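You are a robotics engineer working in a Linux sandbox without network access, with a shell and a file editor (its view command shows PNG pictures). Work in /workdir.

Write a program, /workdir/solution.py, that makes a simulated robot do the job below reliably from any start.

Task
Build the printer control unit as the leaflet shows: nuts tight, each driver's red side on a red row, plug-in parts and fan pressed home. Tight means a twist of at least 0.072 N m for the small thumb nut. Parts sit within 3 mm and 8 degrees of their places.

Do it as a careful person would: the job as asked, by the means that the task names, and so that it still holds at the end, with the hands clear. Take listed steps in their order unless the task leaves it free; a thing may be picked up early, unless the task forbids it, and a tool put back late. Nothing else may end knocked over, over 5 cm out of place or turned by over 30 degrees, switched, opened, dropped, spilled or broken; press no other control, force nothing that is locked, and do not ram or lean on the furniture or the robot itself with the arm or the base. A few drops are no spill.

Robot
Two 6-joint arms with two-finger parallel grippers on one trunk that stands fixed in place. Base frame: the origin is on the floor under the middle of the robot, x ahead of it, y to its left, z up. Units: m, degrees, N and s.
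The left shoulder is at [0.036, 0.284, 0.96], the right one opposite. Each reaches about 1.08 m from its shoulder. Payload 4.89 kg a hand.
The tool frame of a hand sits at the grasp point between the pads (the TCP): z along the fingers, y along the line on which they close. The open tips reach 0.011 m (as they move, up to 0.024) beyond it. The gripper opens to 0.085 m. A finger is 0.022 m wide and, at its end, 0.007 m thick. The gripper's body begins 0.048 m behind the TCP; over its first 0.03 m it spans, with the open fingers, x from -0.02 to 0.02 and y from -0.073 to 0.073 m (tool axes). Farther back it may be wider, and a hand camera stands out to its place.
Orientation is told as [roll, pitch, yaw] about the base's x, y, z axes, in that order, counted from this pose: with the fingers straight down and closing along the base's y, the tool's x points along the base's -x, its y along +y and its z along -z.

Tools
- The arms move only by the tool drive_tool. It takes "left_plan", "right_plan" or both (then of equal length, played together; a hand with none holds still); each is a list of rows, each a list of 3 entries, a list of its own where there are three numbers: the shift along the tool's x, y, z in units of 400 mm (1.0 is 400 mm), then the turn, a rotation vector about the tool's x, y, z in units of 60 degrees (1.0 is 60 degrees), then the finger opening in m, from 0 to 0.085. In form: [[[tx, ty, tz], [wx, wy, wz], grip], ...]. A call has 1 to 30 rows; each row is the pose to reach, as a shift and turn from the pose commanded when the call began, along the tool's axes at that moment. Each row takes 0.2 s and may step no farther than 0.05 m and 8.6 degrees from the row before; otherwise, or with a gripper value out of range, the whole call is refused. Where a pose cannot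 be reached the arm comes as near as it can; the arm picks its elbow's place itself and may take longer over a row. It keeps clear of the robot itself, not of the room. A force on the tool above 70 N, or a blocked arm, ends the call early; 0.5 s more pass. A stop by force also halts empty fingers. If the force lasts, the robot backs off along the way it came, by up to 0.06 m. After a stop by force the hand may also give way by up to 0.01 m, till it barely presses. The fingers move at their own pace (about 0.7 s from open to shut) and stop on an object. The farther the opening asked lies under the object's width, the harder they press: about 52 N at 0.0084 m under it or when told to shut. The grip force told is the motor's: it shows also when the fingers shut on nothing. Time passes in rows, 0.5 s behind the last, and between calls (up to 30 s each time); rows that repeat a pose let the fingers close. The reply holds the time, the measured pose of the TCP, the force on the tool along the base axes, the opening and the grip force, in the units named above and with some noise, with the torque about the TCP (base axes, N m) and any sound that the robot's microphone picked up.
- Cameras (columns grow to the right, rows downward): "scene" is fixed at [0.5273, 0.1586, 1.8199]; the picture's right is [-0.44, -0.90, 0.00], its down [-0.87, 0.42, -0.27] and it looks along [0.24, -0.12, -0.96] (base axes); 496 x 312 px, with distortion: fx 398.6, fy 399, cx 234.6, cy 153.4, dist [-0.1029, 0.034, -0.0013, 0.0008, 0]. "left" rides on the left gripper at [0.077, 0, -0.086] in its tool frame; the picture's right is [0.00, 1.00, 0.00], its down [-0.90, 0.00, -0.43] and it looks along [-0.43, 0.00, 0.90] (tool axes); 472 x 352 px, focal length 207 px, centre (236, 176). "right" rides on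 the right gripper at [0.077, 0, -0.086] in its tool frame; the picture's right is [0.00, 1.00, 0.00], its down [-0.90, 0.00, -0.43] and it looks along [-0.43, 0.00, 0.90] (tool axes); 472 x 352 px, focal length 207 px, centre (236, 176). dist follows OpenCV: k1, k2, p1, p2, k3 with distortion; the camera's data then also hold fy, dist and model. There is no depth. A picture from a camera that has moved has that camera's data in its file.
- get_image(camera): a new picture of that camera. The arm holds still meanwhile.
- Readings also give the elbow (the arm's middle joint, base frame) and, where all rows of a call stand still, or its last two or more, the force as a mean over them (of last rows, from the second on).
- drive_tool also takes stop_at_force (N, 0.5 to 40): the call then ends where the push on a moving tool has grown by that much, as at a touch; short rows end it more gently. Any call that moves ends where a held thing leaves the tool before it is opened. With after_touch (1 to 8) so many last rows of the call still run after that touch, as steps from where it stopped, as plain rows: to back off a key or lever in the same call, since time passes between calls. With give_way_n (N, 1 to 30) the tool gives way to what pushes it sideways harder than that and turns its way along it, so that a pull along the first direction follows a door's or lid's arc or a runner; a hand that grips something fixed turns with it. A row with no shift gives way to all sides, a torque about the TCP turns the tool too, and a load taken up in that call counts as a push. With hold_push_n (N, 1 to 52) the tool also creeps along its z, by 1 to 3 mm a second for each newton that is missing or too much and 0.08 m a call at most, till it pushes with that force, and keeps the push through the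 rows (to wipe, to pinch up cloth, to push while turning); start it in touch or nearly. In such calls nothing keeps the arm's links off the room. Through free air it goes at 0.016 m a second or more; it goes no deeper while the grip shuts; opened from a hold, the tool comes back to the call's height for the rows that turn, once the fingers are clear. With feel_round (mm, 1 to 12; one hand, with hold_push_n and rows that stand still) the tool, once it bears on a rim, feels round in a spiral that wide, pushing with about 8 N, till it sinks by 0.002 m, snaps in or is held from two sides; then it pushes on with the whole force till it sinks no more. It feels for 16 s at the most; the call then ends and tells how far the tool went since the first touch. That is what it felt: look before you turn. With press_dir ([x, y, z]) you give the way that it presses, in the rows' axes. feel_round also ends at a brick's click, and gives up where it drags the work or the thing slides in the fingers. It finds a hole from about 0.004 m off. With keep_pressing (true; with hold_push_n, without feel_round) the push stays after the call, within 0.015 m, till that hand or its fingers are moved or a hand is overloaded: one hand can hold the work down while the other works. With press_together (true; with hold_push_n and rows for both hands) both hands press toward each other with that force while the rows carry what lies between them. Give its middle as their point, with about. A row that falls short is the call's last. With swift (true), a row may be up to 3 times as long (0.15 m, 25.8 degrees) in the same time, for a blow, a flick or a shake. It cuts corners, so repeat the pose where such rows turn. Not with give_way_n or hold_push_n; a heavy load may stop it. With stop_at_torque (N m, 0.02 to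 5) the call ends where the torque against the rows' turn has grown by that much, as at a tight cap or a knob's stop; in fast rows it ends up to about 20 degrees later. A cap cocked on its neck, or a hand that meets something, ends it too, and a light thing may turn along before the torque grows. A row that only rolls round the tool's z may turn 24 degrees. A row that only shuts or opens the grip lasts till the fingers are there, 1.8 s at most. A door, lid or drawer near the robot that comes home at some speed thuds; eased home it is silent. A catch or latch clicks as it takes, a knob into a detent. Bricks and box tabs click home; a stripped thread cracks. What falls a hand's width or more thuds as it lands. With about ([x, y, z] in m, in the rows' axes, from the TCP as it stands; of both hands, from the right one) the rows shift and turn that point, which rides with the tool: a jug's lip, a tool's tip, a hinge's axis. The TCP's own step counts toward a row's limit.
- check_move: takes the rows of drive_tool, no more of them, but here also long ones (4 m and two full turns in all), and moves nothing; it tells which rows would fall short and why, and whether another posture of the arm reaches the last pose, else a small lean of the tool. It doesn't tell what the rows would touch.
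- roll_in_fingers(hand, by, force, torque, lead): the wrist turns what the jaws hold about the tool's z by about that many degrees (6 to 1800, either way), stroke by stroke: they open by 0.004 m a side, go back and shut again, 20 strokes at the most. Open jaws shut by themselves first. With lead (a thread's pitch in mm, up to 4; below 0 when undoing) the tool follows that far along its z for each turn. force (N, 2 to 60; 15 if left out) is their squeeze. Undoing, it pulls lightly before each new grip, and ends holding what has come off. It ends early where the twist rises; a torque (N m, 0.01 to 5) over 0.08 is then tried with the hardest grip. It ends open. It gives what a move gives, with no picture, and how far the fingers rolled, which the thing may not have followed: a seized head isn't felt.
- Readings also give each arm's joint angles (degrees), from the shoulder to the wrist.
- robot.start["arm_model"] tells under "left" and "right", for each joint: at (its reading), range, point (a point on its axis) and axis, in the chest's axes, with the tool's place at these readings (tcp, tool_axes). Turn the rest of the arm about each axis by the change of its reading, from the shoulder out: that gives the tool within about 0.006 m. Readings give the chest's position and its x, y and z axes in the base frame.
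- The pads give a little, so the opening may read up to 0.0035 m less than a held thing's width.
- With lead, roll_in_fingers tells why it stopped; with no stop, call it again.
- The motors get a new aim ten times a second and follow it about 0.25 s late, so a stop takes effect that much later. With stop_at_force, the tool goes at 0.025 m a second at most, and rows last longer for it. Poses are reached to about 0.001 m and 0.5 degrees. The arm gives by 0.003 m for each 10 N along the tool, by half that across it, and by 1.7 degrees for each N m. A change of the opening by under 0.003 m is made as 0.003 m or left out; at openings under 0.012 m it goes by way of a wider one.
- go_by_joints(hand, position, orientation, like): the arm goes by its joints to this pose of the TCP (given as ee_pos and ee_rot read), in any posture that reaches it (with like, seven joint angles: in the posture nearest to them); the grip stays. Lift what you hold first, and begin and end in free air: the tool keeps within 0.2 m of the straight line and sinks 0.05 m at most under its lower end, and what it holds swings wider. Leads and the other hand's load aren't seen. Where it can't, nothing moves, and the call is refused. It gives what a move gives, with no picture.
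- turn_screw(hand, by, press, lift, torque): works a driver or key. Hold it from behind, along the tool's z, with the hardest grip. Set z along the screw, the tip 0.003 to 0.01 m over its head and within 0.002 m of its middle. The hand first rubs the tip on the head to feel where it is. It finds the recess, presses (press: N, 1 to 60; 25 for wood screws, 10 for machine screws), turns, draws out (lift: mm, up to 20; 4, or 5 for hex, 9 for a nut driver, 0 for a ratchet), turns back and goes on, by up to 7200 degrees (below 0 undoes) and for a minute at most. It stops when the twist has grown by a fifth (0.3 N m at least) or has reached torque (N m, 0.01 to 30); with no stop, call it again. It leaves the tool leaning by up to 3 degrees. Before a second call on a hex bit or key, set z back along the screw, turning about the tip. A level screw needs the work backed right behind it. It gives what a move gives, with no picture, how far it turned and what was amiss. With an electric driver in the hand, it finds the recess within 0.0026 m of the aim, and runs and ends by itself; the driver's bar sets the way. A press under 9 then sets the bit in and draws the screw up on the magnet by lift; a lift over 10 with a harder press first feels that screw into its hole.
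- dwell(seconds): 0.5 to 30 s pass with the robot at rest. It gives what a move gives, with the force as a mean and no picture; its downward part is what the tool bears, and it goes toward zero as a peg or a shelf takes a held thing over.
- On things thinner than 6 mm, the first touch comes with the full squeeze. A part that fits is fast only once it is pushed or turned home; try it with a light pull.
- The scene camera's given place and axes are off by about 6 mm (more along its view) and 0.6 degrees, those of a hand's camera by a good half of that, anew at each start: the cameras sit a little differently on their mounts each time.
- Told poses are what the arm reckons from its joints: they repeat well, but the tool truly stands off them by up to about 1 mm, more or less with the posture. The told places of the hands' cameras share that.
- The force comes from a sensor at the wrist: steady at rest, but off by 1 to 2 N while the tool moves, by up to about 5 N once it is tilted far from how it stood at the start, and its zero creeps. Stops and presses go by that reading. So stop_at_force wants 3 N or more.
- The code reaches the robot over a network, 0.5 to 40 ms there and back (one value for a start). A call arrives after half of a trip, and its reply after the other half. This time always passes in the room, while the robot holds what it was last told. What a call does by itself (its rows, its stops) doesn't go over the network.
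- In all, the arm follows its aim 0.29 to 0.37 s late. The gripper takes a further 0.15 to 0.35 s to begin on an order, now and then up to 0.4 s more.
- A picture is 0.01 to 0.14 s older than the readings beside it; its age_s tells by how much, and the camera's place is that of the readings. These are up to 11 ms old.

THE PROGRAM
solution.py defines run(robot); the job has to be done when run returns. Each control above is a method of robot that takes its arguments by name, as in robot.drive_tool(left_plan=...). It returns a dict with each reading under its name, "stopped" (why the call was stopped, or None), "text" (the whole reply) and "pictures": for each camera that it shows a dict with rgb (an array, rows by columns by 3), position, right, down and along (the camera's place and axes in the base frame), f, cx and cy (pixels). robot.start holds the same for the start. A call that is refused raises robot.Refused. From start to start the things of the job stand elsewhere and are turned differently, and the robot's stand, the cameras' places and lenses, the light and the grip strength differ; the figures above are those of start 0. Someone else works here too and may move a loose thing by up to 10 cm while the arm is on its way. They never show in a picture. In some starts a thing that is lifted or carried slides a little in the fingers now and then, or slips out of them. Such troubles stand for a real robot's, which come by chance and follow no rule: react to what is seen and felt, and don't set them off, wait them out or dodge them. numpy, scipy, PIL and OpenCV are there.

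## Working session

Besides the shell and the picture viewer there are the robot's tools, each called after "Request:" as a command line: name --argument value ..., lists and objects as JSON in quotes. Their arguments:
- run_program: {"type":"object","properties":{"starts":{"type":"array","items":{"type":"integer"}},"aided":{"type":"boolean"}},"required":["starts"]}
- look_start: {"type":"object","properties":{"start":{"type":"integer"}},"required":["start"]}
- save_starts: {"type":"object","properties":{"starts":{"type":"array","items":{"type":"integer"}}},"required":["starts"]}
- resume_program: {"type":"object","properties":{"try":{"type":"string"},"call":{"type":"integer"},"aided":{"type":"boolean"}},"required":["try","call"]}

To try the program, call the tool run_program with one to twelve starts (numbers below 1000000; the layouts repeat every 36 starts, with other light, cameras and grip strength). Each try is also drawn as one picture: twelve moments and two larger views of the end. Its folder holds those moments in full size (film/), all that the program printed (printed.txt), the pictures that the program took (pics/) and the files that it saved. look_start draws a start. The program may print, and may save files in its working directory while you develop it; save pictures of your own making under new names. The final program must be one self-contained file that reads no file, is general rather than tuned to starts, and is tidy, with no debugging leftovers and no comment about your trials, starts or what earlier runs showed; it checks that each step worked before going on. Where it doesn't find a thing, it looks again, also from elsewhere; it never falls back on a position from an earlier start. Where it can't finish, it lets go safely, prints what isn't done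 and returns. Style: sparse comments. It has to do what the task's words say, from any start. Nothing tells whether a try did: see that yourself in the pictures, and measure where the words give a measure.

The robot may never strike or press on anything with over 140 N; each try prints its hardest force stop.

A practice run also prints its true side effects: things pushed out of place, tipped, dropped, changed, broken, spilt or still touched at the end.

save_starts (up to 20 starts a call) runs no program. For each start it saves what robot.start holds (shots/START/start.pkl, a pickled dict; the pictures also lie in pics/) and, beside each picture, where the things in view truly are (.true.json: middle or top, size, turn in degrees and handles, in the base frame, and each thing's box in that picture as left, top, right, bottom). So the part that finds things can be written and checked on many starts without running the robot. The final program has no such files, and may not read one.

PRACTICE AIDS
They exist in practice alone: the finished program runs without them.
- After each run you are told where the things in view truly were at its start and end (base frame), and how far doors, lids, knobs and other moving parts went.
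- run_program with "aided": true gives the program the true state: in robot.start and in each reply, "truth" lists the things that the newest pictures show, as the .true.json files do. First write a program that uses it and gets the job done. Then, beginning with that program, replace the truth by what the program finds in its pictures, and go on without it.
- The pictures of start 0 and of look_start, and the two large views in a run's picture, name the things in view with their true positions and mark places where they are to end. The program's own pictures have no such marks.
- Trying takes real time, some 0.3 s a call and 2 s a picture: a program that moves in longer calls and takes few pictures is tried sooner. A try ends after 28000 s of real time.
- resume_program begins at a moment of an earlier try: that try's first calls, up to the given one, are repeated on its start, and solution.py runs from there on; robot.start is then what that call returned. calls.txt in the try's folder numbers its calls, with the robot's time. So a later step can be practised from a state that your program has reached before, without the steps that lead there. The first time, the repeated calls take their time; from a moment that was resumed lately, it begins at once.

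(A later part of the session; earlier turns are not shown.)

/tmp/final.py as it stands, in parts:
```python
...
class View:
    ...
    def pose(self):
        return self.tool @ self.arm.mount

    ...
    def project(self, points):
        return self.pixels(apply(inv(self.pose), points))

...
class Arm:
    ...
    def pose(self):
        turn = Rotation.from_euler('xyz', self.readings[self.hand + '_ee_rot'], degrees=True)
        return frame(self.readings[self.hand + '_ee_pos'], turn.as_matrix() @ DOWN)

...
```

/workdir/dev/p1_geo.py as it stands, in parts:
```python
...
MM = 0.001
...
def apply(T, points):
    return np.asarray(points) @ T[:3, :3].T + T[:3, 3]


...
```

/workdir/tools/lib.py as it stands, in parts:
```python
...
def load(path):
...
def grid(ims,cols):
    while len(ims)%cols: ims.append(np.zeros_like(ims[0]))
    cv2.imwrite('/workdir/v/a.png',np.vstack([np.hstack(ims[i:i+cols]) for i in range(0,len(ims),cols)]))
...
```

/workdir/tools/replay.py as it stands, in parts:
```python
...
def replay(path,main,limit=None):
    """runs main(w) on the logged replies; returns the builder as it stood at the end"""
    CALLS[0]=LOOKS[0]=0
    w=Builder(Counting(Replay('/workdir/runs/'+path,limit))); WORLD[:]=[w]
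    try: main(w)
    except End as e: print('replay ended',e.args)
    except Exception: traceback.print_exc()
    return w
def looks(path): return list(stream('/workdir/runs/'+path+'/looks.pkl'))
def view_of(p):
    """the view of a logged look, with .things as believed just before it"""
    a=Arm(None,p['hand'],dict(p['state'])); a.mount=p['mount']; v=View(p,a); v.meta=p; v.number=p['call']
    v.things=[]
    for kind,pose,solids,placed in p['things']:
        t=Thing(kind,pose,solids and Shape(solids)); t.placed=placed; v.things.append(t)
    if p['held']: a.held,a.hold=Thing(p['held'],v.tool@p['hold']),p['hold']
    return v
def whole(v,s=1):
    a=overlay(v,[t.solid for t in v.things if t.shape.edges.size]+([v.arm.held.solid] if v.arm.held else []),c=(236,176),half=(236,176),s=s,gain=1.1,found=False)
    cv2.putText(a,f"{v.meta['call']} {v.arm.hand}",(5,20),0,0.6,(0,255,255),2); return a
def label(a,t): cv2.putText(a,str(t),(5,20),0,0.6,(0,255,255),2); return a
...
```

```bash
cd /workdir; cat dev/p5_arm.py; cat dev/p7_grasps.py
```

```text
# ---------------------------------------------------------------- arms

UPPER_ARM, FOREARM, SIDESTEP, WRIST, HAND = 0.425, 0.392, 0.134, 0.1, 0.242
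SHOULDER = np.array([0.06, 0.42, 0.96])
JOINT_LOW = np.array([-165, -90, 13, -60, 14, -171])
JOINT_HIGH = np.array([165, 108, 160, 268, 165, 171])
YIELD, SWAY = 0.5 * MM, 0.17 * MM  # how far the arm gives per newton, along the tool and across it
MIRROR = {'left': np.ones(3), 'right': np.array([1.0, -1.0, 1.0])}


class Setback(Exception):
    """A step did not go as planned and has to be taken up anew."""


class Missing(Setback):
    """A thing that is needed has to be searched for."""


class Moved(Setback):
    """The supply or the board has to be found anew."""


def joints(hand, T):
    """Joint angles for a tool pose."""
    x, z, p = (T[:3, k] * MIRROR[hand] for k in (0, 2, 3))
    w = p - HAND * z - SHOULDER
    pan = -np.arcsin(min(SIDESTEP / np.hypot(w[0], w[1]), 1)) - np.arctan2(w[1], w[0])
    ahead, side = np.array([np.cos(pan), -np.sin(pan), 0]), np.array([np.sin(pan), np.cos(pan), 0])
    n = unit(np.cross(z, side))
    w = w - WRIST * n
    bend = ((w @ ahead) ** 2 + w[2] ** 2 - UPPER_ARM ** 2 - FOREARM ** 2) / (2 * UPPER_ARM * FOREARM)
    elbow = np.arccos(np.clip(bend, -1, 1))
    lift = np.arctan2(w @ ahead, w[2]) - np.arctan2(FOREARM * np.sin(elbow), UPPER_ARM + FOREARM * bend)
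    return np.array([pan, lift, elbow, lift + elbow - np.arctan2(-n[2], n @ ahead), np.arccos(-z @ side),
                     np.arctan2(np.cross(n, x) @ z, -n @ x)]) / DEG


def tool_pose(hand, q):
    pan, lift, elbow, pitch, swing, roll = q * DEG
    ahead, side = np.array([np.cos(pan), -np.sin(pan), 0]), np.array([np.sin(pan), np.cos(pan), 0])
    n = ahead * np.cos(lift + elbow - pitch) - Z * np.sin(lift + elbow - pitch)
    z = np.cross(side, n) * np.sin(swing) - side * np.cos(swing)
    x = np.cross(z, n) * np.sin(roll) - n * np.cos(roll)
    p = SHOULDER - side * SIDESTEP + n * WRIST + z * HAND
    for length, angle in ((UPPER_ARM, lift), (FOREARM, lift + elbow)):
        p = p + length * (ahead * np.sin(angle) + Z * np.cos(angle))
    x, z, p = (v * MIRROR[hand] for v in (x, z, p))
    return frame(p, axes(np.cross(z, x), z))


def straight(A, B, step=40, turn=7.5):
    """Poses from just after A to B, at most step mm and turn degrees apart."""
    distance, angle = gap(A, B)
    count = max(int(np.ceil(max(distance / step, angle / turn))), 1)
    change = np.concatenate([B[:3, 3] - A[:3, 3], rotvec(B @ inv(A))])
    return [nudged(A, change * k / count) for k in range(1, count + 1)]


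class Arm:
    """One arm with its gripper and camera. Openings are in mm."""

    def __init__(self, robot, hand, readings):
        self.robot, self.hand, self.readings = robot, hand, readings
        self.opening = min(self.width, 85)
        self.mount = CAMERA
        self.held, self.hold, self.span, self.seen, self.shaken, self.snaps = None, None, 0, False, False, 0

    @property
    def pose(self):
        turn = Rotation.from_euler('xyz', self.readings[self.hand + '_ee_rot'], degrees=True)
        return frame(self.readings[self.hand + '_ee_pos'], turn.as_matrix() @ DOWN)

    @property
    def width(self):
        return self.readings[self.hand + '_grip_width'] / MM

    @property
    def force(self):
        return np.array(self.readings[self.hand + '_ft_force'])

    @property
    def gripping(self):
        return self.opening == 0 and self.width > 0.8

    @property
    def fitting(self):
        """Whether the fingers stand as far apart as the faces that they were to close on."""
        return self.gripping and self.span - 3.8 < self.width < self.span + 2.5

    def spans(self, point):
        """Whether the hand can work at a point from straight above."""
        return joints(self.hand, downward(point + Z * 0.03))[2] > JOINT_LOW[2] + 6

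    def leeway(self, *poses):
        """How many degrees the joints stay inside their limits at these poses; negative where the wrist hangs low."""
        q = np.array([joints(self.hand, T) for T in poses])
        wrist = WRIST * np.sin(q @ (0, DEG, DEG, -DEG, 0, 0)) - HAND * np.array([T[2, 2] for T in poses])
        return min((q - JOINT_LOW).min(), (JOINT_HIGH - q).min(), (wrist.min() - 0.125) / MM)

    def call(self, control, **arguments):
        try:
            reply = getattr(self.robot, control)(**arguments)
        except self.robot.Refused as refusal:
            raise Setback(f'{control} was refused: {refusal}')
        self.readings.update(reply)
        self.snaps += 'snap' in str(reply.get('heard'))
        return reply

    def follow(self, path, opening=None, **options):
        """Drives through the poses; returns why the arm stopped early, if it did."""
        self.opening = self.opening if opening is None else float(np.clip(opening, 0, 85))
        while path:
            back, rows = inv(self.pose), []
            for T in path[:30]:
                turn = rotvec(back @ T) / DEG
                if rows and np.linalg.norm(turn) > 160:
                    break
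                rows.append([((back @ T)[:3, 3] / 0.4).tolist(), (turn / 60).tolist(), self.opening * MM])
            path = path[len(rows):]
            stopped = self.call('drive_tool', **{self.hand + '_plan': rows}, **options)['stopped']
            if stopped:
                return stopped
        return None

    def line(self, T, opening=None, step=40, rest=0, **options):
        return self.follow(straight(self.pose, T, step) + [T] * rest, opening, **options)

    def settle(self, T):
        """Goes to a pose nearby as exactly as the arm can."""
        for _ in range(3):
            off = (self.pose[:3, 3] - T[:3, 3]) / MM
            if np.hypot(*off[:2]) < 0.5 and abs(off[2]) < 1 and gap(self.pose, T)[1] < 0.5:
                break
            self.line(T, step=5)

    def ease_off(self, aside=np.zeros(3)):
        """Takes the push off the tool without pulling."""
        for share in (1, 0, 0):
            if self.force[2] > 6:
                self.line(shifted(self.pose, Z * (self.force[2] - 1) * YIELD - aside * share), step=8)

    def feel(self, force, radius):
        self.follow([self.pose] * 3, hold_push_n=force, press_dir=(-self.pose[2, :3]).tolist(), feel_round=radius)
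        self.ease_off()

    def press(self, forces):
        """Presses down, harder each time, until it snaps. The arm bends sideways under load, which is made up for."""
        snaps, aside = self.snaps, np.zeros(3)
        for force in forces:
            if self.snaps == snaps:
                step = self.force * (1, 1, 0) * SWAY
                aside = aside + step
                if force > 52:
                    self.line(shifted(self.pose, step - Z * (force - self.force[2]) * 0.4 * MM), step=2, rest=3)
                else:
                    self.follow([shifted(self.pose, step)] * 8, hold_push_n=force, press_dir=(-self.pose[2, :3]).tolist())
                NOTE('   press', force, self.force, self.snaps - snaps, round(self.pose[2, 3] / MM, 1))
        self.ease_off(aside)

    def steady_force(self):
        self.follow([self.pose] * 5)
        return np.array(self.readings.get(self.hand + '_mean force', self.force))

    def caught(self):
        """Whether the held part resists a small move to either side, as it does on a stud or in a socket."""
        forces = []
        for step in (1.4, -2.8, 1.4):
            self.line(self.pose @ frame(Y * step * MM), rest=1)
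            forces.append(self.force @ self.pose[:3, 1])
        NOTE('   caught', np.round(forces, 1), self.force[2])
        return forces[1] - forces[0] > 3 + 1.2 * max(self.force[2], 0)

    def grip(self, opening):
        self.follow([self.pose], opening)

    def shut(self):
        """Closes the fingers hard, but in small steps; at full speed they would jolt the arm where they ride up a thin edge."""
        openings = np.arange(self.opening - 3.2, max(self.span - 4, 6.5), -3.2).tolist()
        for _ in range(4):
            rows = [[[0, 0, 0], [0, 0, 0], opening * MM] for opening in openings + [0]]
            stopped = self.call('drive_tool', **{self.hand + '_plan': rows})['stopped']
            self.opening, openings = self.width if stopped else 0, [3.5]
            if stopped or self.readings[self.hand + '_grasp_force'] > 30:
                break
            NOTE('weak grip', self.readings[self.hand + '_grasp_force'])

    def look(self):
        return View(self.robot.get_image(camera=self.hand)['pictures'][self.hand], self)


# ---------------------------------------------------------------- grasps (mm, in the part's frame)

PAD, ROCK = 11, 10
FROM_ABOVE = {  # closing axis, width, and where the fingertips end; held so, a part can be set in
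    'standoff': [(X, 12.9, (0, 0, 2)), (X, 12.9, (0, 0, 7.5))], 'nut': [(X, 15.6, (0, 0, 6)), (X, 15.6, (0, 0, 8.5))],
    'board': [(Y, 56, (0, 0, -3)), (X, 17.5, (0, -17, 3))], 'driver': [(X, 9.4, (0, 0, 8))],
    'plug': [(Y, 15.9, (0, 0, 7.5)), (X, 12.1, (0, 0, 7.5))], 'relay': [(Y, 14.8, (0, 0, 10.5)), (X, 16.2, (0, 0, 10.5))],
    'supply': [(axis, width, (0, 44 * j, DECK + 1.5)) for axis, width in ((Y, 12), (X, 40.2)) for j in BOTH],
    'fan': [(Y, 40, (0, 0, 41)), (X, 44, (0, 0, 34))], **dict.fromkeys(FUSES, [(X, 5.2, (0, 0, 7))])}
FROM_SIDE = {  # closing axis, width, way of approach, fingertips; held so, a part's top is free for the other hand
    'driver': [(Y, 20.5, X, (7, 0, -5.5)), (X, 15.25, Y, (0, 9.5, -5.5))],
    'plug': [(Y, 15.9, X, (5.5, 0, -6)), (X, 12.1, Y, (0, 7.5, -6))],
    'relay': [(X, 16.2, Y, (0, 7, -3)), (Y, 14.8, X, (7.5, 0, -3))],
    'fan': [(Y, 5.5, X, (6, 44.15 * j, 18)) for j in BOTH] + [(X, 44, Y, (0, -22, 18))],
    **dict.fromkeys(FUSES, [(Y, 18.3, unit(X - Z / 16), (2, 0, -6.5)), (X, 3.9, Y, (0, 8.5, -6.5))])}


class Grasp:
    """A tool pose in a part's frame. Its use is 'set', 'pass' to the other hand, or only to 'move' the part."""

    def __init__(self, use, width, closing, approach, tip, lean=0, cost=0.0):
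        self.use, self.width, self.cost = use, width, cost + abs(lean) / 30
        shift = PAD * lean / 45
        rise = (PAD - abs(shift)) * abs(np.sin(lean * DEG))
        self.tool = (frame((np.array(tip) - approach * rise) * MM, axes(closing, approach)) @ spin(Y, lean)
                     @ frame(np.array([shift, 0, -fingertip(width)]) * MM))


def turns(kind):
    """The turns about its own axis after which a part's faces lie as before."""
    return [rot(Z * yaw * DEG) for yaw in range(0, 360, 15 if kind in ROUND else 180)]


@functools.lru_cache
def top_grasps(kind):
    leans = (0, -10, 10, -20, 20) if kind in ('supply', 'board', 'standoff') else (0,)
    return [Grasp('set', width, R @ closing, -Z, tip, lean, 0.4 * rank)
            for rank, (closing, width, tip) in enumerate(FROM_ABOVE[kind]) for R in turns(kind) for lean in leans]


@functools.lru_cache
def side_grasps(kind):
    return [Grasp('pass', width, R @ unit(np.cross(Z, approach)), R @ approach, R @ tip, cost=1)
            for _, width, approach, tip in FROM_SIDE.get(kind, ()) for R in turns(kind)]


def turning_grasps(thing):
    """Slanting grasps that let one hand give a fallen round part a quarter turn: from its head to its side, or from there to its foot."""
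    up = thing.pose[2, 2]
    if thing.kind not in ROUND or up > 0.9:
        return []
    width = FROM_ABOVE[thing.kind][0][1]
    approach, tip = (X + Z, (4.5, 0, 3.4)) if up < -0.7 else (X - Z, (width / 2 - 8.6, 0, 6))
    return [Grasp('move', width, R @ Y, R @ unit(approach), R @ tip, cost=0.5) for R in turns(thing.kind)
            if abs(R[:, 1] @ thing.pose[2, :3]) < 0.14]


def good_grasps(thing):
    return top_grasps(thing.kind) + side_grasps(thing.kind) + turning_grasps(thing)


def usual_grasps(thing):
    return good_grasps(thing) + loose_grasps(thing)


def loose_grasps(thing):
    """Grasps across any pair of upright faces, upright or leaning."""
    shape, down = thing.shape, -thing.pose[2, :3]
    if thing.kind in LANDMARK:
        return []
    if thing.kind == 'fan':
        pinches = [(Y, 5.5, np.array([0, 44.15 * j, 18])) for j in BOTH] + [(X, 44, np.array([0, 0, 38]))]
    else:
        pinches = [(axis, 2 * shape.extent @ axis / MM, shape.centre / MM) for axis in (X, Y, Z)]
    grasps = []
    for (closing, width, middle), R in itertools.product(pinches, turns(thing.kind)):
        if abs(R @ closing @ down) < 0.55 and width < 60:
            closing = R @ closing * (1 if abs(closing[2]) < 1 else np.sign(R[0, 0]) or 1)
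            approach = unit(down - closing * (closing @ down))
            depth = min(((shape.corners / MM - middle) @ down).max() - 0.8, 8)
            grasps += [Grasp('move', width, closing, approach, middle + approach * depth, lean, 3)
                       for lean in (0, -12, 12, -24, 24, -36, 36, -45, 45)]
    return grasps


def awkward_grasps(thing):
    """Grasps from any side and off the middle of the pads, for a part that lies hemmed in."""
    dots, down, grasps = thing.shape.dots / MM, -thing.pose[2, :3], []
    if thing.shape.radius > 0.03:
        return grasps
    square = np.eye(3)[np.abs(down).argmin()]
    depth = max((dots @ down).max() - 0.8, (dots @ down).min() + 4)
    for yaw in range(0, 360, 15):
        closing = rot(down * yaw * DEG) @ unit(square - down * (square @ down))
        along = np.cross(closing, down)
        ends = (dots @ closing).min(), (dots @ closing).max()
        contacts = [dots[np.abs(dots @ closing - end) < 1.5] @ along for end in ends]
        first, last = max(x.min() for x in contacts) + 4 - PAD, min(x.max() for x in contacts) - 4 + PAD
        skew = 0 if thing.kind in ROUND and abs(down[2]) > 0.9 else abs((yaw + 45) % 90 - 45)
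        for offset in np.linspace(first, last, 5) if first < last else ():
            tip = closing * np.mean(ends) + along * offset + down * depth
            cost = 4 + skew / 25 + abs(offset - (first + last) / 2) / 10
            grasps += [Grasp('move', ends[1] - ends[0], closing, down, tip, lean, cost) for lean in (0, -12, 12, -24, 24, -36, 36)]
    return grasps


def bite(shape, tool, width):
    """How many mm the part's faces reach up between the pads."""
    x, y, z = apply(inv(tool), shape.dots).T / MM
    tip = fingertip(width)
    return min(tip - z[(np.abs(x) < PAD - 0.5) & (np.abs(side * y - width / 2) < 1.2)].min(initial=tip) for side in BOTH)


def above(T, mm):
    """The tool pose drawn back along the fingers."""
    return T @ frame(-Z * mm * MM)
```

```bash
cd /workdir; cat tools/replay.py | head -70; ls runs/039_start57 | head -30; grep -E "^\[(56[0-9]|57[0-9]|58[0-9]|59[0-1])\]" runs/039_start57/notes.txt | grep locate | cut -c1-220
```

```text
exec(open('/workdir/tools/lib.py').read())
exec(compile(open('/workdir/dev/debug.py').read(),'/workdir/dev/debug.py','exec'),globals())
def replay(path,main,limit=None):
    """runs main(w) on the logged replies; returns the builder as it stood at the end"""
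    CALLS[0]=LOOKS[0]=0
    w=Builder(Counting(Replay('/workdir/runs/'+path,limit))); WORLD[:]=[w]
    try: main(w)
    except End as e: print('replay ended',e.args)
    except Exception: traceback.print_exc()
    return w
def looks(path): return list(stream('/workdir/runs/'+path+'/looks.pkl'))
def view_of(p):
    """the view of a logged look, with .things as believed just before it"""
    a=Arm(None,p['hand'],dict(p['state'])); a.mount=p['mount']; v=View(p,a); v.meta=p; v.number=p['call']
    v.things=[]
    for kind,pose,solids,placed in p['things']:
        t=Thing(kind,pose,solids and Shape(solids)); t.placed=placed; v.things.append(t)
    if p['held']: a.held,a.hold=Thing(p['held'],v.tool@p['hold']),p['hold']
    return v
def whole(v,s=1):
    a=overlay(v,[t.solid for t in v.things if t.shape.edges.size]+([v.arm.held.solid] if v.arm.held else []),c=(236,176),half=(236,176),s=s,gain=1.1,found=False)
    cv2.putText(a,f"{v.meta['call']} {v.arm.hand}",(5,20),0,0.6,(0,255,255),2); return a
def label(a,t): cv2.putText(a,str(t),(5,20),0,0.6,(0,255,255),2); return a
def world(path,name):
    """a builder restored from a checkpoint, without a robot"""
    g={}; exec(open(f'/workdir/runs/{path}/cp_{name}.py').read(),g)
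    w=Builder(Counting(Replay('/workdir/runs/'+path))); restore(w,g['STATE']); return w
calls.txt
cp_0.py
cp_1.py
cp_10.py
cp_11.py
cp_12.py
cp_13.py
cp_14.py
cp_15.py
cp_16.py
cp_17.py
cp_18.py
cp_2.py
cp_3.py
cp_4.py
cp_5.py
cp_6.py
cp_7.py
cp_8.py
cp_9.py
cp_placed.py
film
film.png
looks.pkl
notes.txt
pics
printed.txt
replies.pkl
solution.py
```

```bash
cd /workdir; cat > /tmp/a.py <<'E'
exec(open('/workdir/tools/replay.py').read())
L=[p for p in looks('039_start57') if 558<=p['call']<=592]
ims=[]
for p in L:
    v=view_of(p); ims.append(whole(v,1))
    for t in v.things:
        if t.kind=='blue fuse': print(p['call'],(t.pose[:3,3]/MM).round(1),t.pose[:3,:3].round(2).tolist())
grid(ims,2)
E
python3 /tmp/a.py 2>&1 | tail; grep -n "def grid" -A8 tools/*.py dev/debug.py | head -20
```

```text
561 [836.9 180.4 733.1] [[0.11, 0.36, -0.92], [0.06, 0.93, 0.37], [0.99, -0.1, 0.08]]
570 [836.6 180.2 732.7] [[0.07, 0.35, -0.93], [-0.02, 0.94, 0.35], [1.0, -0.01, 0.07]]
579 [836.5 180.3 732.5] [[0.05, 0.36, -0.93], [-0.02, 0.93, 0.36], [1.0, -0.0, 0.05]]
588 [836.2 180.3 732.3] [[0.05, 0.36, -0.93], [-0.02, 0.93, 0.36], [1.0, -0.0, 0.05]]
590 [836.  180.3 732.1] [[0.03, 0.36, -0.93], [-0.03, 0.93, 0.36], [1.0, 0.01, 0.04]]
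tools/lib.py:41:def grid(ims,cols):
tools/lib.py-42-    while len(ims)%cols: ims.append(np.zeros_like(ims[0]))
tools/lib.py-43-    cv2.imwrite('/workdir/v/a.png',np.vstack([np.hstack(ims[i:i+cols]) for i in range(0,len(ims),cols)]))
tools/lib.py-44-def offline(path):
tools/lib.py-45-    arms,views,truth=load(path); w=Workcell.__new__(Workcell); w.arms=list(arms.values()); w.scene=Scene(); w.sweep=lambda:views[:12]
tools/lib.py-46-    for a in w.arms: a.mount=CAMERA
tools/lib.py-47-    w.survey(); return w,views,truth
tools/lib.py-48-def truth_in(views):
tools/lib.py-49-    out=[]
```

View /workdir/v/a.png

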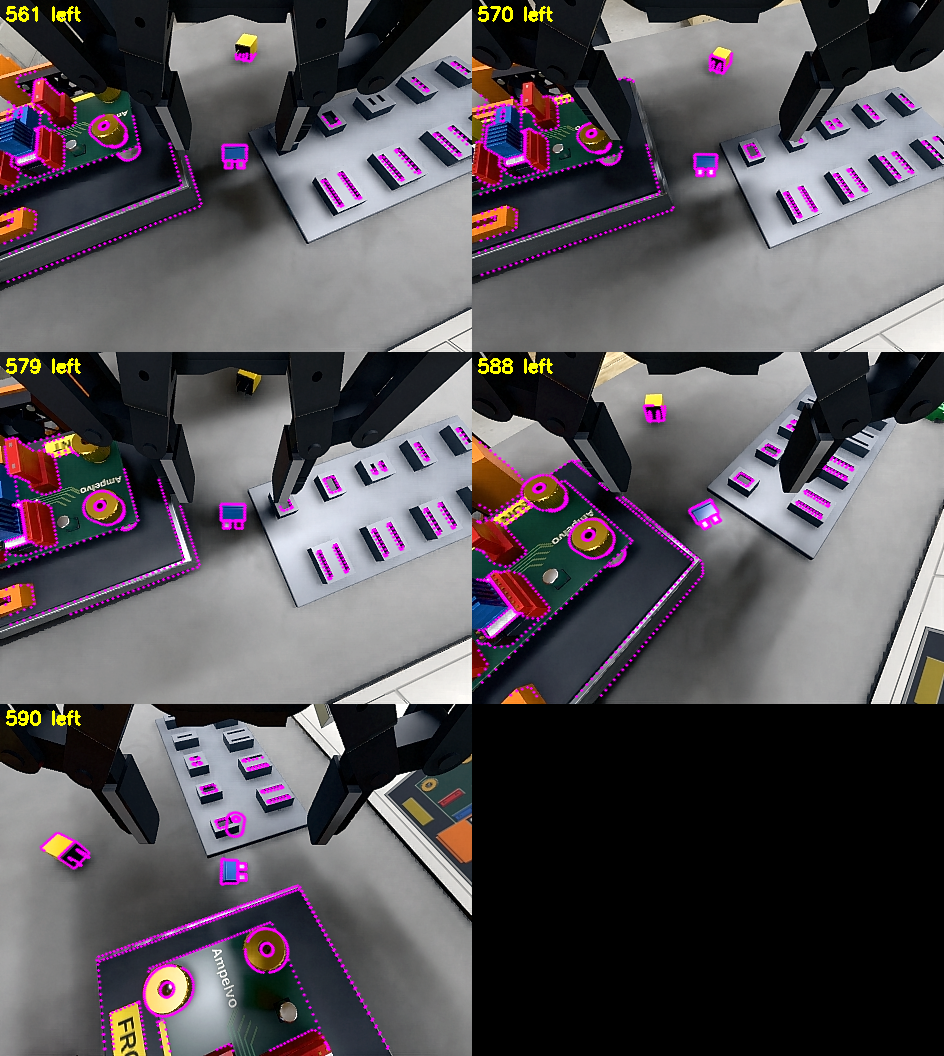

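```bash
cd /workdir; cat dev/p3_models.py; cat > /tmp/a.py <<'E'
exec(open('/workdir/tools/replay.py').read())
L=[p for p in looks('039_start57') if p['call'] in (561,570,588,590)]
ims=[]
for p in L:
    v=view_of(p); a=whole(v,1)
    for t in v.things:
        if t.kind=='caddy':
            for q in v.project(apply(t.pose,t.shape.corners[:8])): cv2.circle(a,tuple(int(x) for x in q),3,(0,255,0),-1)
            print(t.shape.half[0]/MM,(t.pose[:3,3]/MM).round(1))
    ims.append(a)
grid(ims,2)
E
python3 /tmp/a.py 2>&1 | tail
```

```text
# ---------------------------------------------------------------- the things of the job (mm)

BOTH = (-1, 1)
STUDS = [(79 * i, 19 * j) for i in BOTH for j in BOTH]
DECK, BLOCK_TOP, STUD_TOP, STANDOFF_TOP, PCB_TOP, SOCKET_TOP = 36, 44, 56, 12, 1.6, 9.7
SOCKETS = {
    'driver': [(x, 14.5) for x in (-39, -13, 13, 39)], 'red fuse': [(-50, -15)], 'blue fuse': [(-27, -15)],
    'plug': [(27, -17), (51, -17)], 'relay': [(0, -17)]}


def mark(colour, x, y, sx, sy, z, trust=1.0, sides=4):
    return box(colour, x, y, sx, sy, z - 0.1, z + 0.02, trust=trust, sides=sides)


def supply_solids():
    yield box('case', 0, 0, 215, 115, 0, 31, trust=0.15)
    yield box('deck', 0, 0, 207.5, 109, 31, DECK, trust=0.3)
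    yield mark('gold', -60, -45, 40.4, 12.4, DECK)
    for j in BOTH:
        yield box('orange', 0, 44 * j, 40.2, 12, DECK, BLOCK_TOP)
        yield mark('hole', 0, 44 * j, 30.3, 3.2, BLOCK_TOP, 0.3)
    for x, y in STUDS:
        yield rod('steel', x, y, 3.6, DECK, STUD_TOP)


def board_solids():
    top = SOCKET_TOP
    yield box('pcb', 0, 0, 180, 56, 0, PCB_TOP, trust=0.5)
    yield mark('yellow', 0, -26.85, 140.8, 2.5, PCB_TOP)
    for x, y in STUDS:
        yield mark('gold', x, y, 11.5, 11.5, PCB_TOP, sides=28)
    for x, y in SOCKETS['driver']:
        yield box('red', x - 6.35, y, 4.7, 22.5, PCB_TOP, top)
        yield box('black', x + 2.35, y, 12.6, 22.5, PCB_TOP, top - 0.05, trust=0.5)
    for colour in ('red', 'blue'):
        x, y = SOCKETS[colour + ' fuse'][0]
        yield box(colour, x, y, 9.3, 20.9, PCB_TOP, top)
        yield mark('hole', x, y, 1.55, 14.6, top)
    x, y = SOCKETS['relay'][0]
    yield box('yellow', x, y, 17.5, 15, PCB_TOP, top)
    for i in BOTH:
        yield mark('hole', x + 4 * i, y, 1.5, 6.6, top)
    for x, y in SOCKETS['plug']:
        yield box('green', x, y, 11.3, 15.5, PCB_TOP, top)
        yield mark('hole', x, y, 6.5, 11.1, top)


def driver_solids():
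    yield box('blue', 0, 0, 9.4, 14.2, 4.6, 16)
    yield box('pale', 0, 0, 10.2, 20.3, 2.5, 4.5, trust=0.3)
    for i, colour in zip(BOTH, ('red', 'black')):
        yield box(colour, 6.35 * i, 0, 2.55, 20.5, 0, 4.6)
        yield box('pins', 6.35 * i, 0, 0.64, 18.4, -6, 0, trust=0)


def fuse_solids(colour):
    yield box(colour, 0, 0, 3.9, 18.3, 0, 10.2, 0.2)
    yield box(colour, 0, 0, 5.2, 19.2, 10.2, 12.5, 0.2)
    for j in BOTH:
        yield box('steel', 0, 4.65 * j, 0.7, 5.3, -6.3, 0, trust=0.5)


def relay_solids():
    yield box('yellow', 0, 0, 16.2, 14.8, 2, 20.2, 0.3)
    yield box('black', 0, 0, 16.1, 14.6, 0, 2)
    for i in BOTH:
        yield box('steel', 4 * i, 0, 0.8, 6, -7, 0, trust=0.2)


def plug_solids():
    yield box('green', 0, 0, 12.1, 15.9, 0, 13.9, 0.2)
    yield box('green', 0, 0, 5.8, 10.8, -7.1, 0)
    for j in BOTH:
        yield box('dull', 0, 3.8 * j, 12.2, 3.9, 2.9, 7.8, trust=0.6)
        yield mark('pale', 0, 3.75 * j, 5.7, 5.7, 13.9, 0.5, 28)


def fan_solids():
    yield box('orange', 0, 0, 44, 93.8, 35.9, 40.1)
    yield box('black', 0, 0, 40, 40, 40.1, 50, trust=0.5)
    for j in BOTH:
        yield box('orange', 0, 44.15 * j, 44, 5.5, 0, 35.9)
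        yield box('orange', 0, 44 * j, 30, 2.7, -6.9, 0)


def caddy_solids():
    yield box('case', 0, 0, 186, 88, 0, 5, trust=0)
    for x in (-66, -22, 22, 66):
        yield box('case', x, 26, 21.5, 26.5, 5, 12, trust=0)
        yield from (mark('hole', x + 6.35 * i, 26, 2.6, 19.5, 12) for i in BOTH)
    for x, sx, sy in ((-80, 13, 26), (-40, 13, 26), (0, 20.5, 20), (40, 15.5, 21), (80, 15.5, 21)):
        yield box('case', x, -26, sx, sy, 5, 12, trust=0)
    yield from (mark('hole', x, -26, 2.6, 15.5, 12) for x in (-80, -40))
    yield from (mark('hole', x, -26, 2.6, 7.5, 12) for x in (-4, 4))
    yield from (mark('hole', x, -26, 8, 12, 12) for x in (40, 80))


SHAPES = {kind: Shape(solids) for kind, solids in {
    'supply': supply_solids(), 'board': board_solids(), 'caddy': caddy_solids(), 'fan': fan_solids(),
    'driver': driver_solids(), 'relay': relay_solids(), 'plug': plug_solids(),
    'rest': [box('table', 0, 0, 122, 50, -12, 0, trust=0)], 'red fuse': fuse_solids('red'), 'blue fuse': fuse_solids('blue'),
    'standoff': [rod('white', 0, 0, 12.9, 0, 12)] + [mark('hole', 0, 0, 4.8, 4.8, z, sides=28) for z in (0.08, 12)],
    'large nut': [rod('brass', 0, 0, 23, 4, 12), rod('brass', 0, 0, 14, 0, 4), mark('hole', 0, 0, 6, 6, 12, sides=28)],
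    'nut': [rod('brass', 0, 0, 15.5, 4.3, 12), rod('brass', 0, 0, 10, 0, 4.3)]
    + [mark('hole', 0, 0, 4.6, 4.6, z, sides=28) for z in (0.08, 12)]}.items()}

SUSPECTS = {  # the loose things that a patch of colour may belong to
    'orange': ('fan',), 'blue': ('driver', 'blue fuse'), 'green': ('plug',), 'red': ('red fuse', 'driver'),
    'warm': ('relay', 'nut', 'large nut', 'driver'), 'bright': ('standoff',)}
RESTS = {  # the directions in a thing that can point up when it lies still, the likeliest first
    'supply': [Z], 'board': [Z], 'fan': [X, Y, Z, -Z], 'relay': [Y, X, -Z, Z], 'plug': [X, Y, -Z, Z],
    'driver': [unit(side - Z / 4) for side in (X, -X, Y, -Y)] + [unit(side + Z / 6) for side in (X, -X)] + [Z, -Z],
    'red fuse': [unit(X + Z / 20), Y, -Z, Z], 'blue fuse': [unit(X + Z / 20), Y, -Z, Z],
    'standoff': [Z, X], 'nut': [Z, -Z, X, unit(X + 0.62 * Z)], 'large nut': [Z]}
ROUND, FUSES, FIXTURES = ('standoff', 'nut', 'large nut'), ('red fuse', 'blue fuse'), ('supply', 'caddy', 'rest', 'other')
STANDING = ROUND + ('board', 'fan')

CAMERA = frame([0.077, 0, -0.0863], axes(unit(np.array([-0.903, 0, -0.43])), unit(np.array([-0.43, 0, 0.903]))))


def fingertip(opening):
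    """How far the fingertips lie beyond the TCP, in mm."""
    return np.sqrt(57.15 ** 2 - (opening / 2 - 6) ** 2) - 32.85


@functools.lru_cache(maxsize=200)
def gripper(opening):
    """The hand in its tool frame: rubber, plate and backing of each finger, the links, the body, the camera."""
    g, tip, solids = opening / 2, fingertip(opening) - 0.4, []
    reach = np.linspace(g + 30, 63 + g / 4, 3)
    for j in BOTH:
        solids += [box('black', 0, j * (g + 0.65), 22, 1.3, tip - 37.5, tip),
                   box('steel', 0, j * (g + 3.9), 22, 5.2, tip - 37.5, tip),
                   box('black', 0, j * (g + 9.65), 15, 6.3, tip - 37.5, tip - 6.8, trust=0.4),
                   box('black', 0, j * (g + 9), 28, 20, tip - 48, tip - 37.5, trust=0)]
        inner = np.linspace(g - 1, min(g, 14) + 5, 3)
        solids += [box('black', 0, j * (a + b) / 2, 39, b - a, tip - 62 - 19 * k, tip - 42 - 19 * k, trust=0)
                   for k, (a, b) in enumerate(zip(inner, reach))]
    return Shape(solids + [box('black', 0, 0, 44, 72, -80, -48, trust=0), box('black', 0, 0, 44, 130, -100, -75, trust=0),
                           rod('black', 0, 0, 84, -290, -80, trust=0), box('black', 66, 0, 56, 32, -125, -91, trust=0)])


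[93.  44.   2.5] [865.7 299.9 731.5]
[93.  44.   2.5] [865.7 299.9 731.5]
[93.  44.   2.5] [865.7 299.9 731.5]
[93.  44.   2.5] [865.7 299.9 731.5]
```

View /workdir/v/a.png

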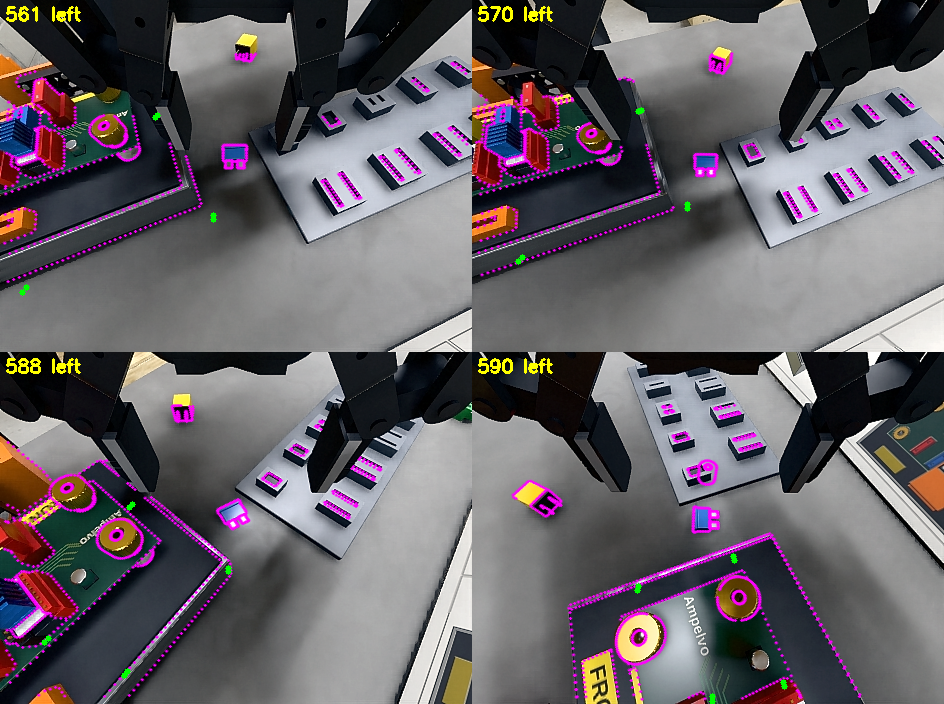

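```bash
cd /workdir; cat > /tmp/a.py <<'E'
exec(open('/workdir/tools/replay.py').read())
L=[p for p in looks('039_start57') if p['call'] in (561,570,588,590)]
ims=[]
for p in L:
    v=view_of(p); a=whole(v,1)
    for t in v.things:
        if t.kind=='caddy':
            c=np.array([(-93,-44,5),(93,-44,5),(93,44,5),(-93,44,5),(-93,-44,5)])*MM
            pts=np.concatenate([np.linspace(c[i],c[i+1],40) for i in range(4)])
            for q in v.project(apply(t.pose,pts)): cv2.circle(a,tuple(int(x) for x in q),1,(0,255,0),-1)
            print(t.pose.round(3))
    ims.append(a)
grid(ims,2)
E
python3 /tmp/a.py 2>&1 | tail -4; sed -n 1,147p dev/p2_shape.py | head -90
```

```text
[[ 0.     1.    -0.     0.866]
 [-1.     0.    -0.     0.3  ]
 [-0.     0.     1.     0.731]
 [ 0.     0.     0.     1.   ]]
# ---------------------------------------------------------------- shapes

SIGNS = ('red', 'blue', 'green', 'warm', 'orange', 'bright', 'dark', 'odd')
COLOURS = {  # typical look, the sign in a picture that speaks for it, how much that counts, and the level it must reach
    'table': ((125, 125, 125), 'odd', 0, 0), 'case': ((124, 124, 124), 'odd', 0, 0), 'deck': ((85, 85, 85), 'odd', 0, 0),
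    'red': ((200, 50, 55), 'red', 1, 0.4), 'blue': ((40, 95, 200), 'blue', 1, 0.4),
    'green': ((60, 190, 100), 'green', 1, 0.5), 'yellow': ((215, 185, 45), 'warm', 1, 0.5),
    'brass': ((170, 125, 35), 'warm', 1, 0.5), 'pins': ((170, 125, 35), 'warm', 0.6, 0.15),
    'gold': ((220, 205, 130), 'warm', 1, 0.5), 'orange': ((215, 110, 45), 'orange', 1, 0.5),
    'pcb': ((30, 90, 70), 'green', 0.2, 0.4), 'white': ((130, 130, 130), 'bright', 1, 0.45),
    'pale': ((200, 200, 200), 'odd', 0, 0), 'dull': ((60, 60, 60), 'odd', 0, 0),
    'steel': ((125, 125, 125), 'odd', 0.4, 0.4),
    'black': ((40, 40, 40), 'dark', 0.5, 0.25), 'hole': ((15, 15, 15), 'dark', 0.6, 0.3)}
TINT = {name: i for i, name in enumerate(COLOURS)}
LOOK_OF, SAY_OF, BAR_OF = (np.array([colour[k] for colour in COLOURS.values()], np.float32) for k in (0, 2, 3))
SIGN_OF = np.array([SIGNS.index(colour[1]) for colour in COLOURS.values()])


def box(colour, x, y, sx, sy, z0, z1, bevel=0.0, trust=1.0, sides=4):
    return TINT[colour], (x - sx / 2, y - sy / 2, z0), (x + sx / 2, y + sy / 2, z1), bevel, trust, sides


def rod(colour, x, y, d, z0, z1, trust=1.0):
    return box(colour, x, y, d, d, z0, z1, trust=trust, sides=28)


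def sphere(count):
    z, turn = np.linspace(-1, 1, 2 * count + 1)[1::2], np.arange(count) * np.pi * (3 - 5 ** 0.5)
    return np.stack([np.sqrt(1 - z * z) * np.cos(turn), np.sqrt(1 - z * z) * np.sin(turn), z], 1)


DIRECTIONS = sphere(240)


class Shape:
    """Boxes and upright cylinders, given in mm. trust tells how well a solid's outline shows."""

    def __init__(self, solids):
        self.solids = list(solids)
        self.tint, lo, hi, bevel, self.trust, sides = (np.array(c) for c in zip(*self.solids))
        self.round, self.bevel = sides > 4, bevel * MM
        self.mid, self.half = (lo + hi) / 2 * MM, (hi - lo) / 2 * MM
        self.centre, self.extent = (hi.max(0) + lo.min(0)) / 2 * MM, (hi.max(0) - lo.min(0)) / 2 * MM
        edges = []
        for i, n in enumerate(sides):
            half, a = self.half[i] - self.bevel[i], np.arange(n) * 2 * np.pi / n
            normal = np.stack([np.cos(a), np.sin(a), 0 * a], 1)
            after = np.roll(normal, -1, 0)
            ring = self.mid[i] + (normal + after) / (1 + np.cos(2 * np.pi / n)) * half
            before, up, ups = np.roll(ring, 1, 0), Z * half[2], np.tile(Z, (n, 1))
            for group in ((ring - up, ring + up, normal, after), (before + up, ring + up, normal, ups),
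                          (before - up, ring - up, normal, -ups)):
                edges.append(np.hstack(group + (np.full((n, 1), i),)))
        edges = np.vstack(edges)
        self.corners, self.edges = edges[:, :3], edges[self.trust[edges[:, 12].astype(int)] > 0]
        self.radius = np.linalg.norm(self.corners - self.centre, axis=1).max() + bevel.max() * MM

    def cast(self, eye, rays):
        """Distance along each ray to the first solid, and that solid's number."""
        rays = np.where(np.abs(rays) < 1e-9, 1e-9, rays).astype(np.float32)
        near, far = np.float32(0), np.float32(np.inf)
        for k in range(3):
            centre = np.outer(1 / rays[:, k], (self.mid[:, k] - eye[k]).astype(np.float32))
            span = np.outer(1 / np.abs(rays[:, k]), self.half[:, k].astype(np.float32))
            near, far = np.maximum(near, centre - span), np.minimum(far, centre + span)
        if self.round.any():
            r = self.round
            to, flat = self.mid[r, :2] - eye[:2], rays[:, :2].astype(float)
            size = (flat ** 2).sum(1, keepdims=True)
            centre = flat @ to.T / size
            span = centre ** 2 - ((to ** 2).sum(1) - self.half[r, 0] ** 2) / size
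            span = np.sign(span) * np.sqrt(np.abs(span))
            near[:, r], far[:, r] = np.maximum(near[:, r], centre - span), np.minimum(far[:, r], centre + span)
        near[(near > far) | (near <= 0)] = np.inf
        return near.min(1), near.argmin(1)

    def distance(self, points):
        """Signed distance of each point from the shape."""
        q = np.abs(points[..., None, :] - self.mid) - self.half
        if self.round.any():
            r = self.round
            q[..., r, 0] = np.linalg.norm(q[..., r, :2] + self.half[r, :2], axis=-1) - self.half[r, 0]
            q[..., r, 1] = -1
        return (np.linalg.norm(np.maximum(q, 0), axis=-1) + np.minimum(q.max(-1), 0)).min(-1)

    def outline(self, eye, spacing):
        """Points on the solids' outlines as seen from eye: place, outward direction, solid, weight."""
        a, b, n1, n2 = (self.edges[:, k:k + 3] for k in (0, 3, 6, 9))
        solid, sight = self.edges[:, 12].astype(int), eye - a
        pick = np.flatnonzero(((sight * n1).sum(1) > self.bevel[solid]) != ((sight * n2).sum(1) > self.bevel[solid]))
```

View /workdir/v/a.png

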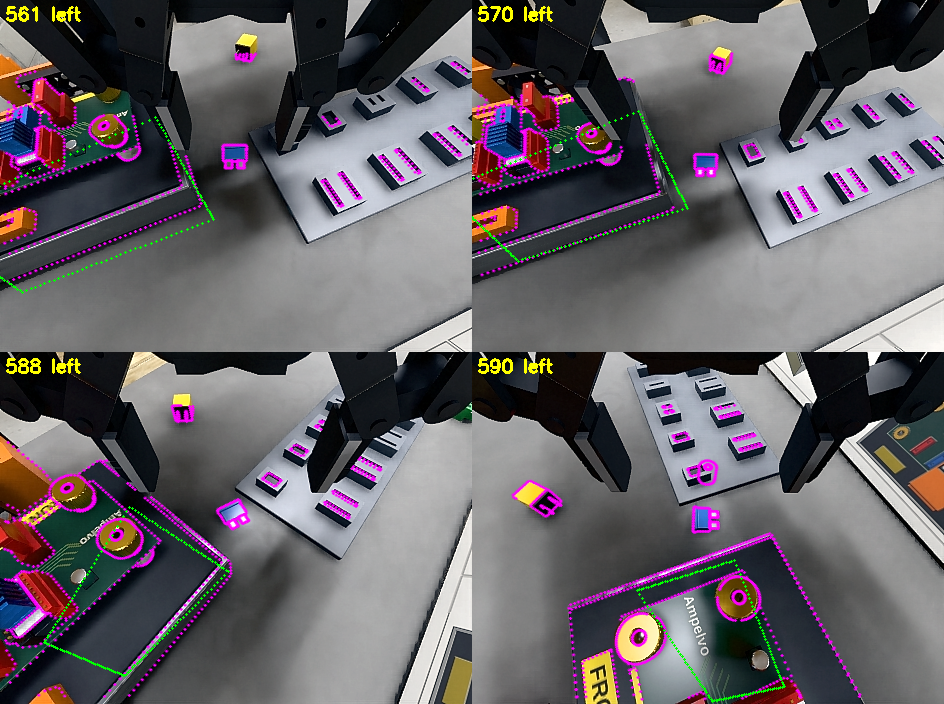

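```bash
cd /workdir; cat > /tmp/a.py <<'E'
exec(open('/workdir/tools/replay.py').read())
p=[p for p in looks('039_start57') if p['call']==561][0]
v=view_of(p)
for t in v.things: print(t.kind,(t.pose[:3,3]/MM).round(0),round(np.degrees(np.arctan2(t.pose[1,0],t.pose[0,0]))),len(t.shape.solids),(t.shape.mid[0]/MM).round(),(t.shape.half[0]/MM).round())
E
python3 /tmp/a.py 2>&1 | tail -30; grep -n "caddy" dev/p6_scene.py
```

```text
supply [802.  38. 731.] -90 11 [ 0.  0. 16.] [108.  58.  16.]
rest [ 909. -235.  743.] -75 1 [ 0.  0. -6.] [61. 25.  6.]
caddy [866. 300. 731.] -90 24 [0. 0. 2.] [93. 44.  2.]
other [909. 635. 730.] 0 1 [ 0.  0. 14.] [ 20. 106.  14.]
fan [671.  64. 752.] -135 6 [ 0.  0. 38.] [22. 47.  2.]
other [811. 606. 730.] 68 1 [ 0.  0. 14.] [28. 21. 14.]
blue fuse [837. 180. 733.] 28 4 [0. 0. 5.] [2. 9. 5.]
plug [942. 420. 736.] -103 6 [0. 0. 7.] [6. 8. 7.]
relay [724. 234. 738.] -138 4 [ 0.  0. 11.] [8. 7. 9.]
plug [ 703. -124.  738.] 95 6 [0. 0. 7.] [6. 8. 7.]
standoff [784. 117. 767.] -45 3 [0. 0. 6.] [6. 6. 6.]
standoff [822. 117. 767.] 0 3 [0. 0. 6.] [6. 6. 6.]
standoff [783. -41. 767.] -30 3 [0. 0. 6.] [6. 6. 6.]
standoff [821. -41. 767.] 15 3 [0. 0. 6.] [6. 6. 6.]
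board [802.  38. 779.] -90 25 [0. 0. 1.] [90. 28.  1.]
other [ 890. -207.  730.] 83 1 [ 0.  0. 14.] [39. 28. 14.]
nut [784. 117. 780.] 45 4 [0. 0. 8.] [8. 8. 4.]
nut [822. 117. 780.] 60 4 [0. 0. 8.] [8. 8. 4.]
other [ 774. -415.  730.] 88 1 [ 0.  0. 14.] [17. 38. 14.]
other [ 912. -270.  730.] 15 1 [ 0.  0. 14.] [35. 27. 14.]
nut [783. -41. 780.] -45 4 [0. 0. 8.] [8. 8. 4.]
nut [821. -41. 780.] 30 4 [0. 0. 8.] [8. 8. 4.]
driver [817.  77. 788.] -90 6 [ 0.  0. 10.] [5. 7. 6.]
driver [817.  51. 788.] -90 6 [ 0.  0. 10.] [5. 7. 6.]
driver [817.  25. 788.] -90 6 [ 0.  0. 10.] [5. 7. 6.]
driver [817.  -1. 788.] -90 6 [ 0.  0. 10.] [5. 7. 6.]
red fuse [788.  88. 788.] 90 4 [0. 0. 5.] [2. 9. 5.]
194:    def find_caddy(self, views):
195:        """The caddy is as grey as the table, but its slots and the sides of its blocks are dark."""
201:        shape, scale, half = SHAPES['caddy'], 2.5 * MM, 42
212:        best = max((self.fit_caddy(T, views) for _, T in sorted(found, key=lambda entry: -entry[0])[:6]), key=lambda fit: fit.support)
214:            self.things.append(Thing('caddy', best.pose))
216:    def fit_caddy(self, T, views):
218:        views, others = nearest_views(views, T[:3, 3], 3) or views[:1], self.others(self.one('caddy'))
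219:        return max((refine(SHAPES['caddy'], T @ frame(Y * y * MM), views, (4, 4, 0.3, 0.1, 0.1, 3), others, reaches=(5, 4, 3, 2))
225:        for kind, levels in (('caddy', (5, 12)), ('supply', (DECK,)), ('board', (PCB_TOP, SOCKET_TOP))):
242:    def on_caddy(self, thing):
244:            caddy.distance(thing.centre * (1, 1, 0) + Z * self.table) < 4 * MM for caddy in self.all('caddy'))
247:        """Whether a plug-in part stands upright in the caddy, where it may sit tight."""
248:        return thing.kind not in STANDING and thing.pose[2, 2] > 0.8 and self.on_caddy(thing)
340:            known = [thing for thing in self.things if thing.kind not in ('caddy', 'rest', *LANDMARK) and not (on_unit and thing.placed)]
359:        caddy = self.one('caddy')
360:        if target and caddy and caddy.distance(target.centre) < 0.025:
361:            fit = self.fit_caddy(caddy.pose, [view])
362:            caddy.pose = fit.pose if fit.quality > 0.5 and fit.support > 50 else caddy.pose
```

```bash
cd /workdir; cat > /tmp/a.py <<'E'
exec(open('/workdir/tools/replay.py').read())
ims=[]
for run,calls in (('039_start57',(561,590)),('039_start55',range(535,541)),('039_start56',range(497,505)),('039_start53',range(380,420))):
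  n=0
  for p in looks(run):
    if p['call'] not in calls or n>=2: continue
    v=view_of(p); a=np.ascontiguousarray(p['rgb'][:,:,::-1]); n+=1
    for t in v.things:
        if t.kind=='caddy':
            c=np.array([(-93,-44,5),(93,-44,5),(93,44,5),(-93,44,5),(-93,-44,5)])*MM
            pts=np.concatenate([np.linspace(c[i],c[i+1],40) for i in range(4)])
            for q in v.project(apply(t.pose,pts)): cv2.circle(a,tuple(int(x) for x in np.clip(q,-999,999)),1,(0,255,0),-1)
    ims.append(label(a,run[-2:]+' '+str(p['call'])))
grid(ims,3)
E
python3 /tmp/a.py 2>&1 | tail -4
```

```text
(no output)
```

View /workdir/v/a.png

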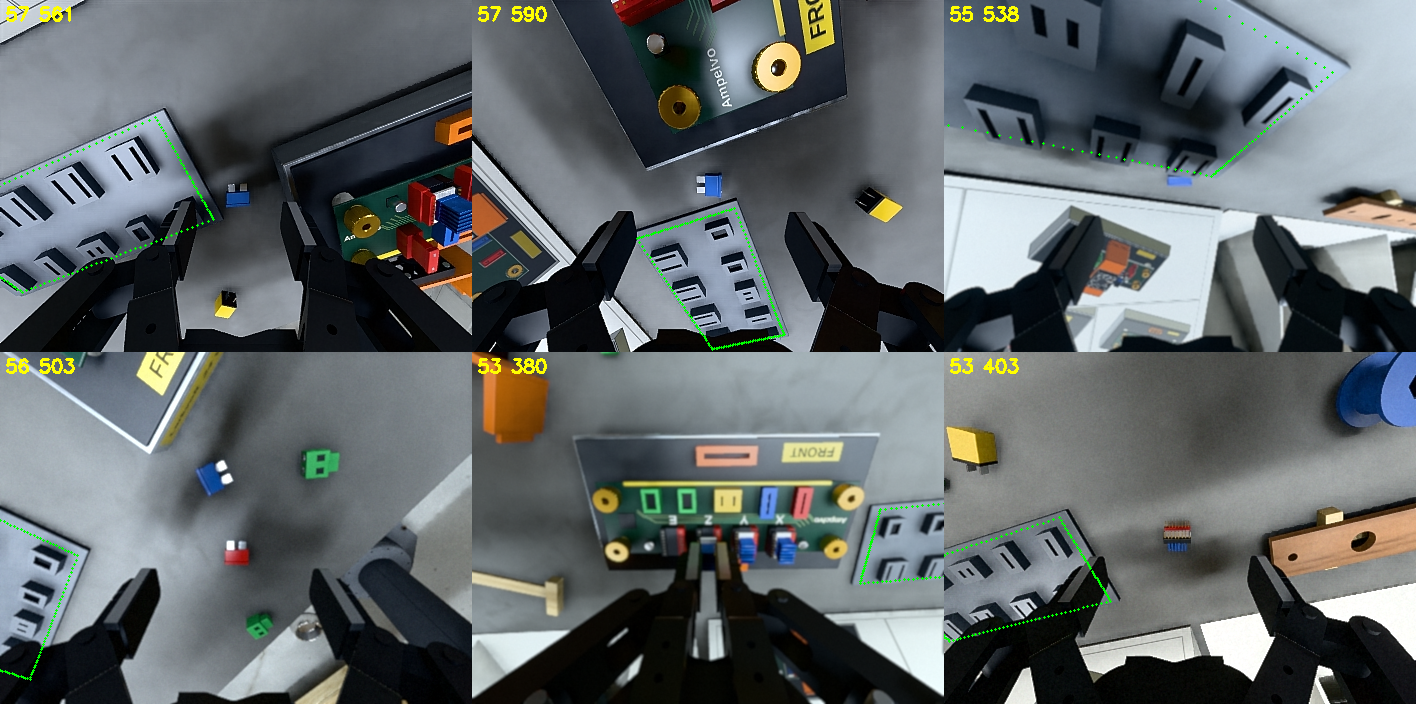

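```bash
cd /workdir; python3 - <<'E'
import json,glob
seen=set()
for f in sorted(glob.glob('shots/*/pics/*scene*.true.json')):
    d=json.load(open(f)); d=d if isinstance(d,list) else d.get('things',d)
    for t in (d if isinstance(d,list) else d.values()):
        s=json.dumps(t)
        if 'addy' in s or 'tray' in s or 'holder' in s:
            k=(t.get('name'),str(t.get('size')))
            if k not in seen: seen.add(k); print(s[:300])
E
cat > /tmp/a.py <<'E'
exec(open('/workdir/tools/replay.py').read())
ims=[]
for run,calls in (('039_start57',(561,590)),('039_start55',(538,)),('039_start53',(403,))):
  for p in looks(run):
    if p['call'] not in calls: continue
    v=view_of(p); t=[t for t in v.things if t.kind=='caddy'][0]
    xs,ys=np.meshgrid(np.arange(-110,110,0.33),np.arange(-60,60,0.33))
    q=v.project(apply(t.pose,np.stack([xs,ys,0*xs+5],-1).reshape(-1,3)*MM)).reshape(*xs.shape,2).astype(np.float32)
    a=cv2.remap(np.ascontiguousarray(p['rgb'][:,:,::-1]),q[...,0],q[...,1],cv2.INTER_CUBIC)
    for (hx,hy,col) in ((93,44,(0,255,0)),(100,50,(0,0,255))):
        for sx in (-1,1):
            for y in range(0,a.shape[0],8): a[y,int((sx*hx+110)/0.33)]=col
            for x in range(0,a.shape[1],8): a[int((sx*hy+60)/0.33),x]=col
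    ims.append(a)
grid(ims,2)
E
python3 /tmp/a.py 2>&1 | tail -4
```

```text
(no output)
```

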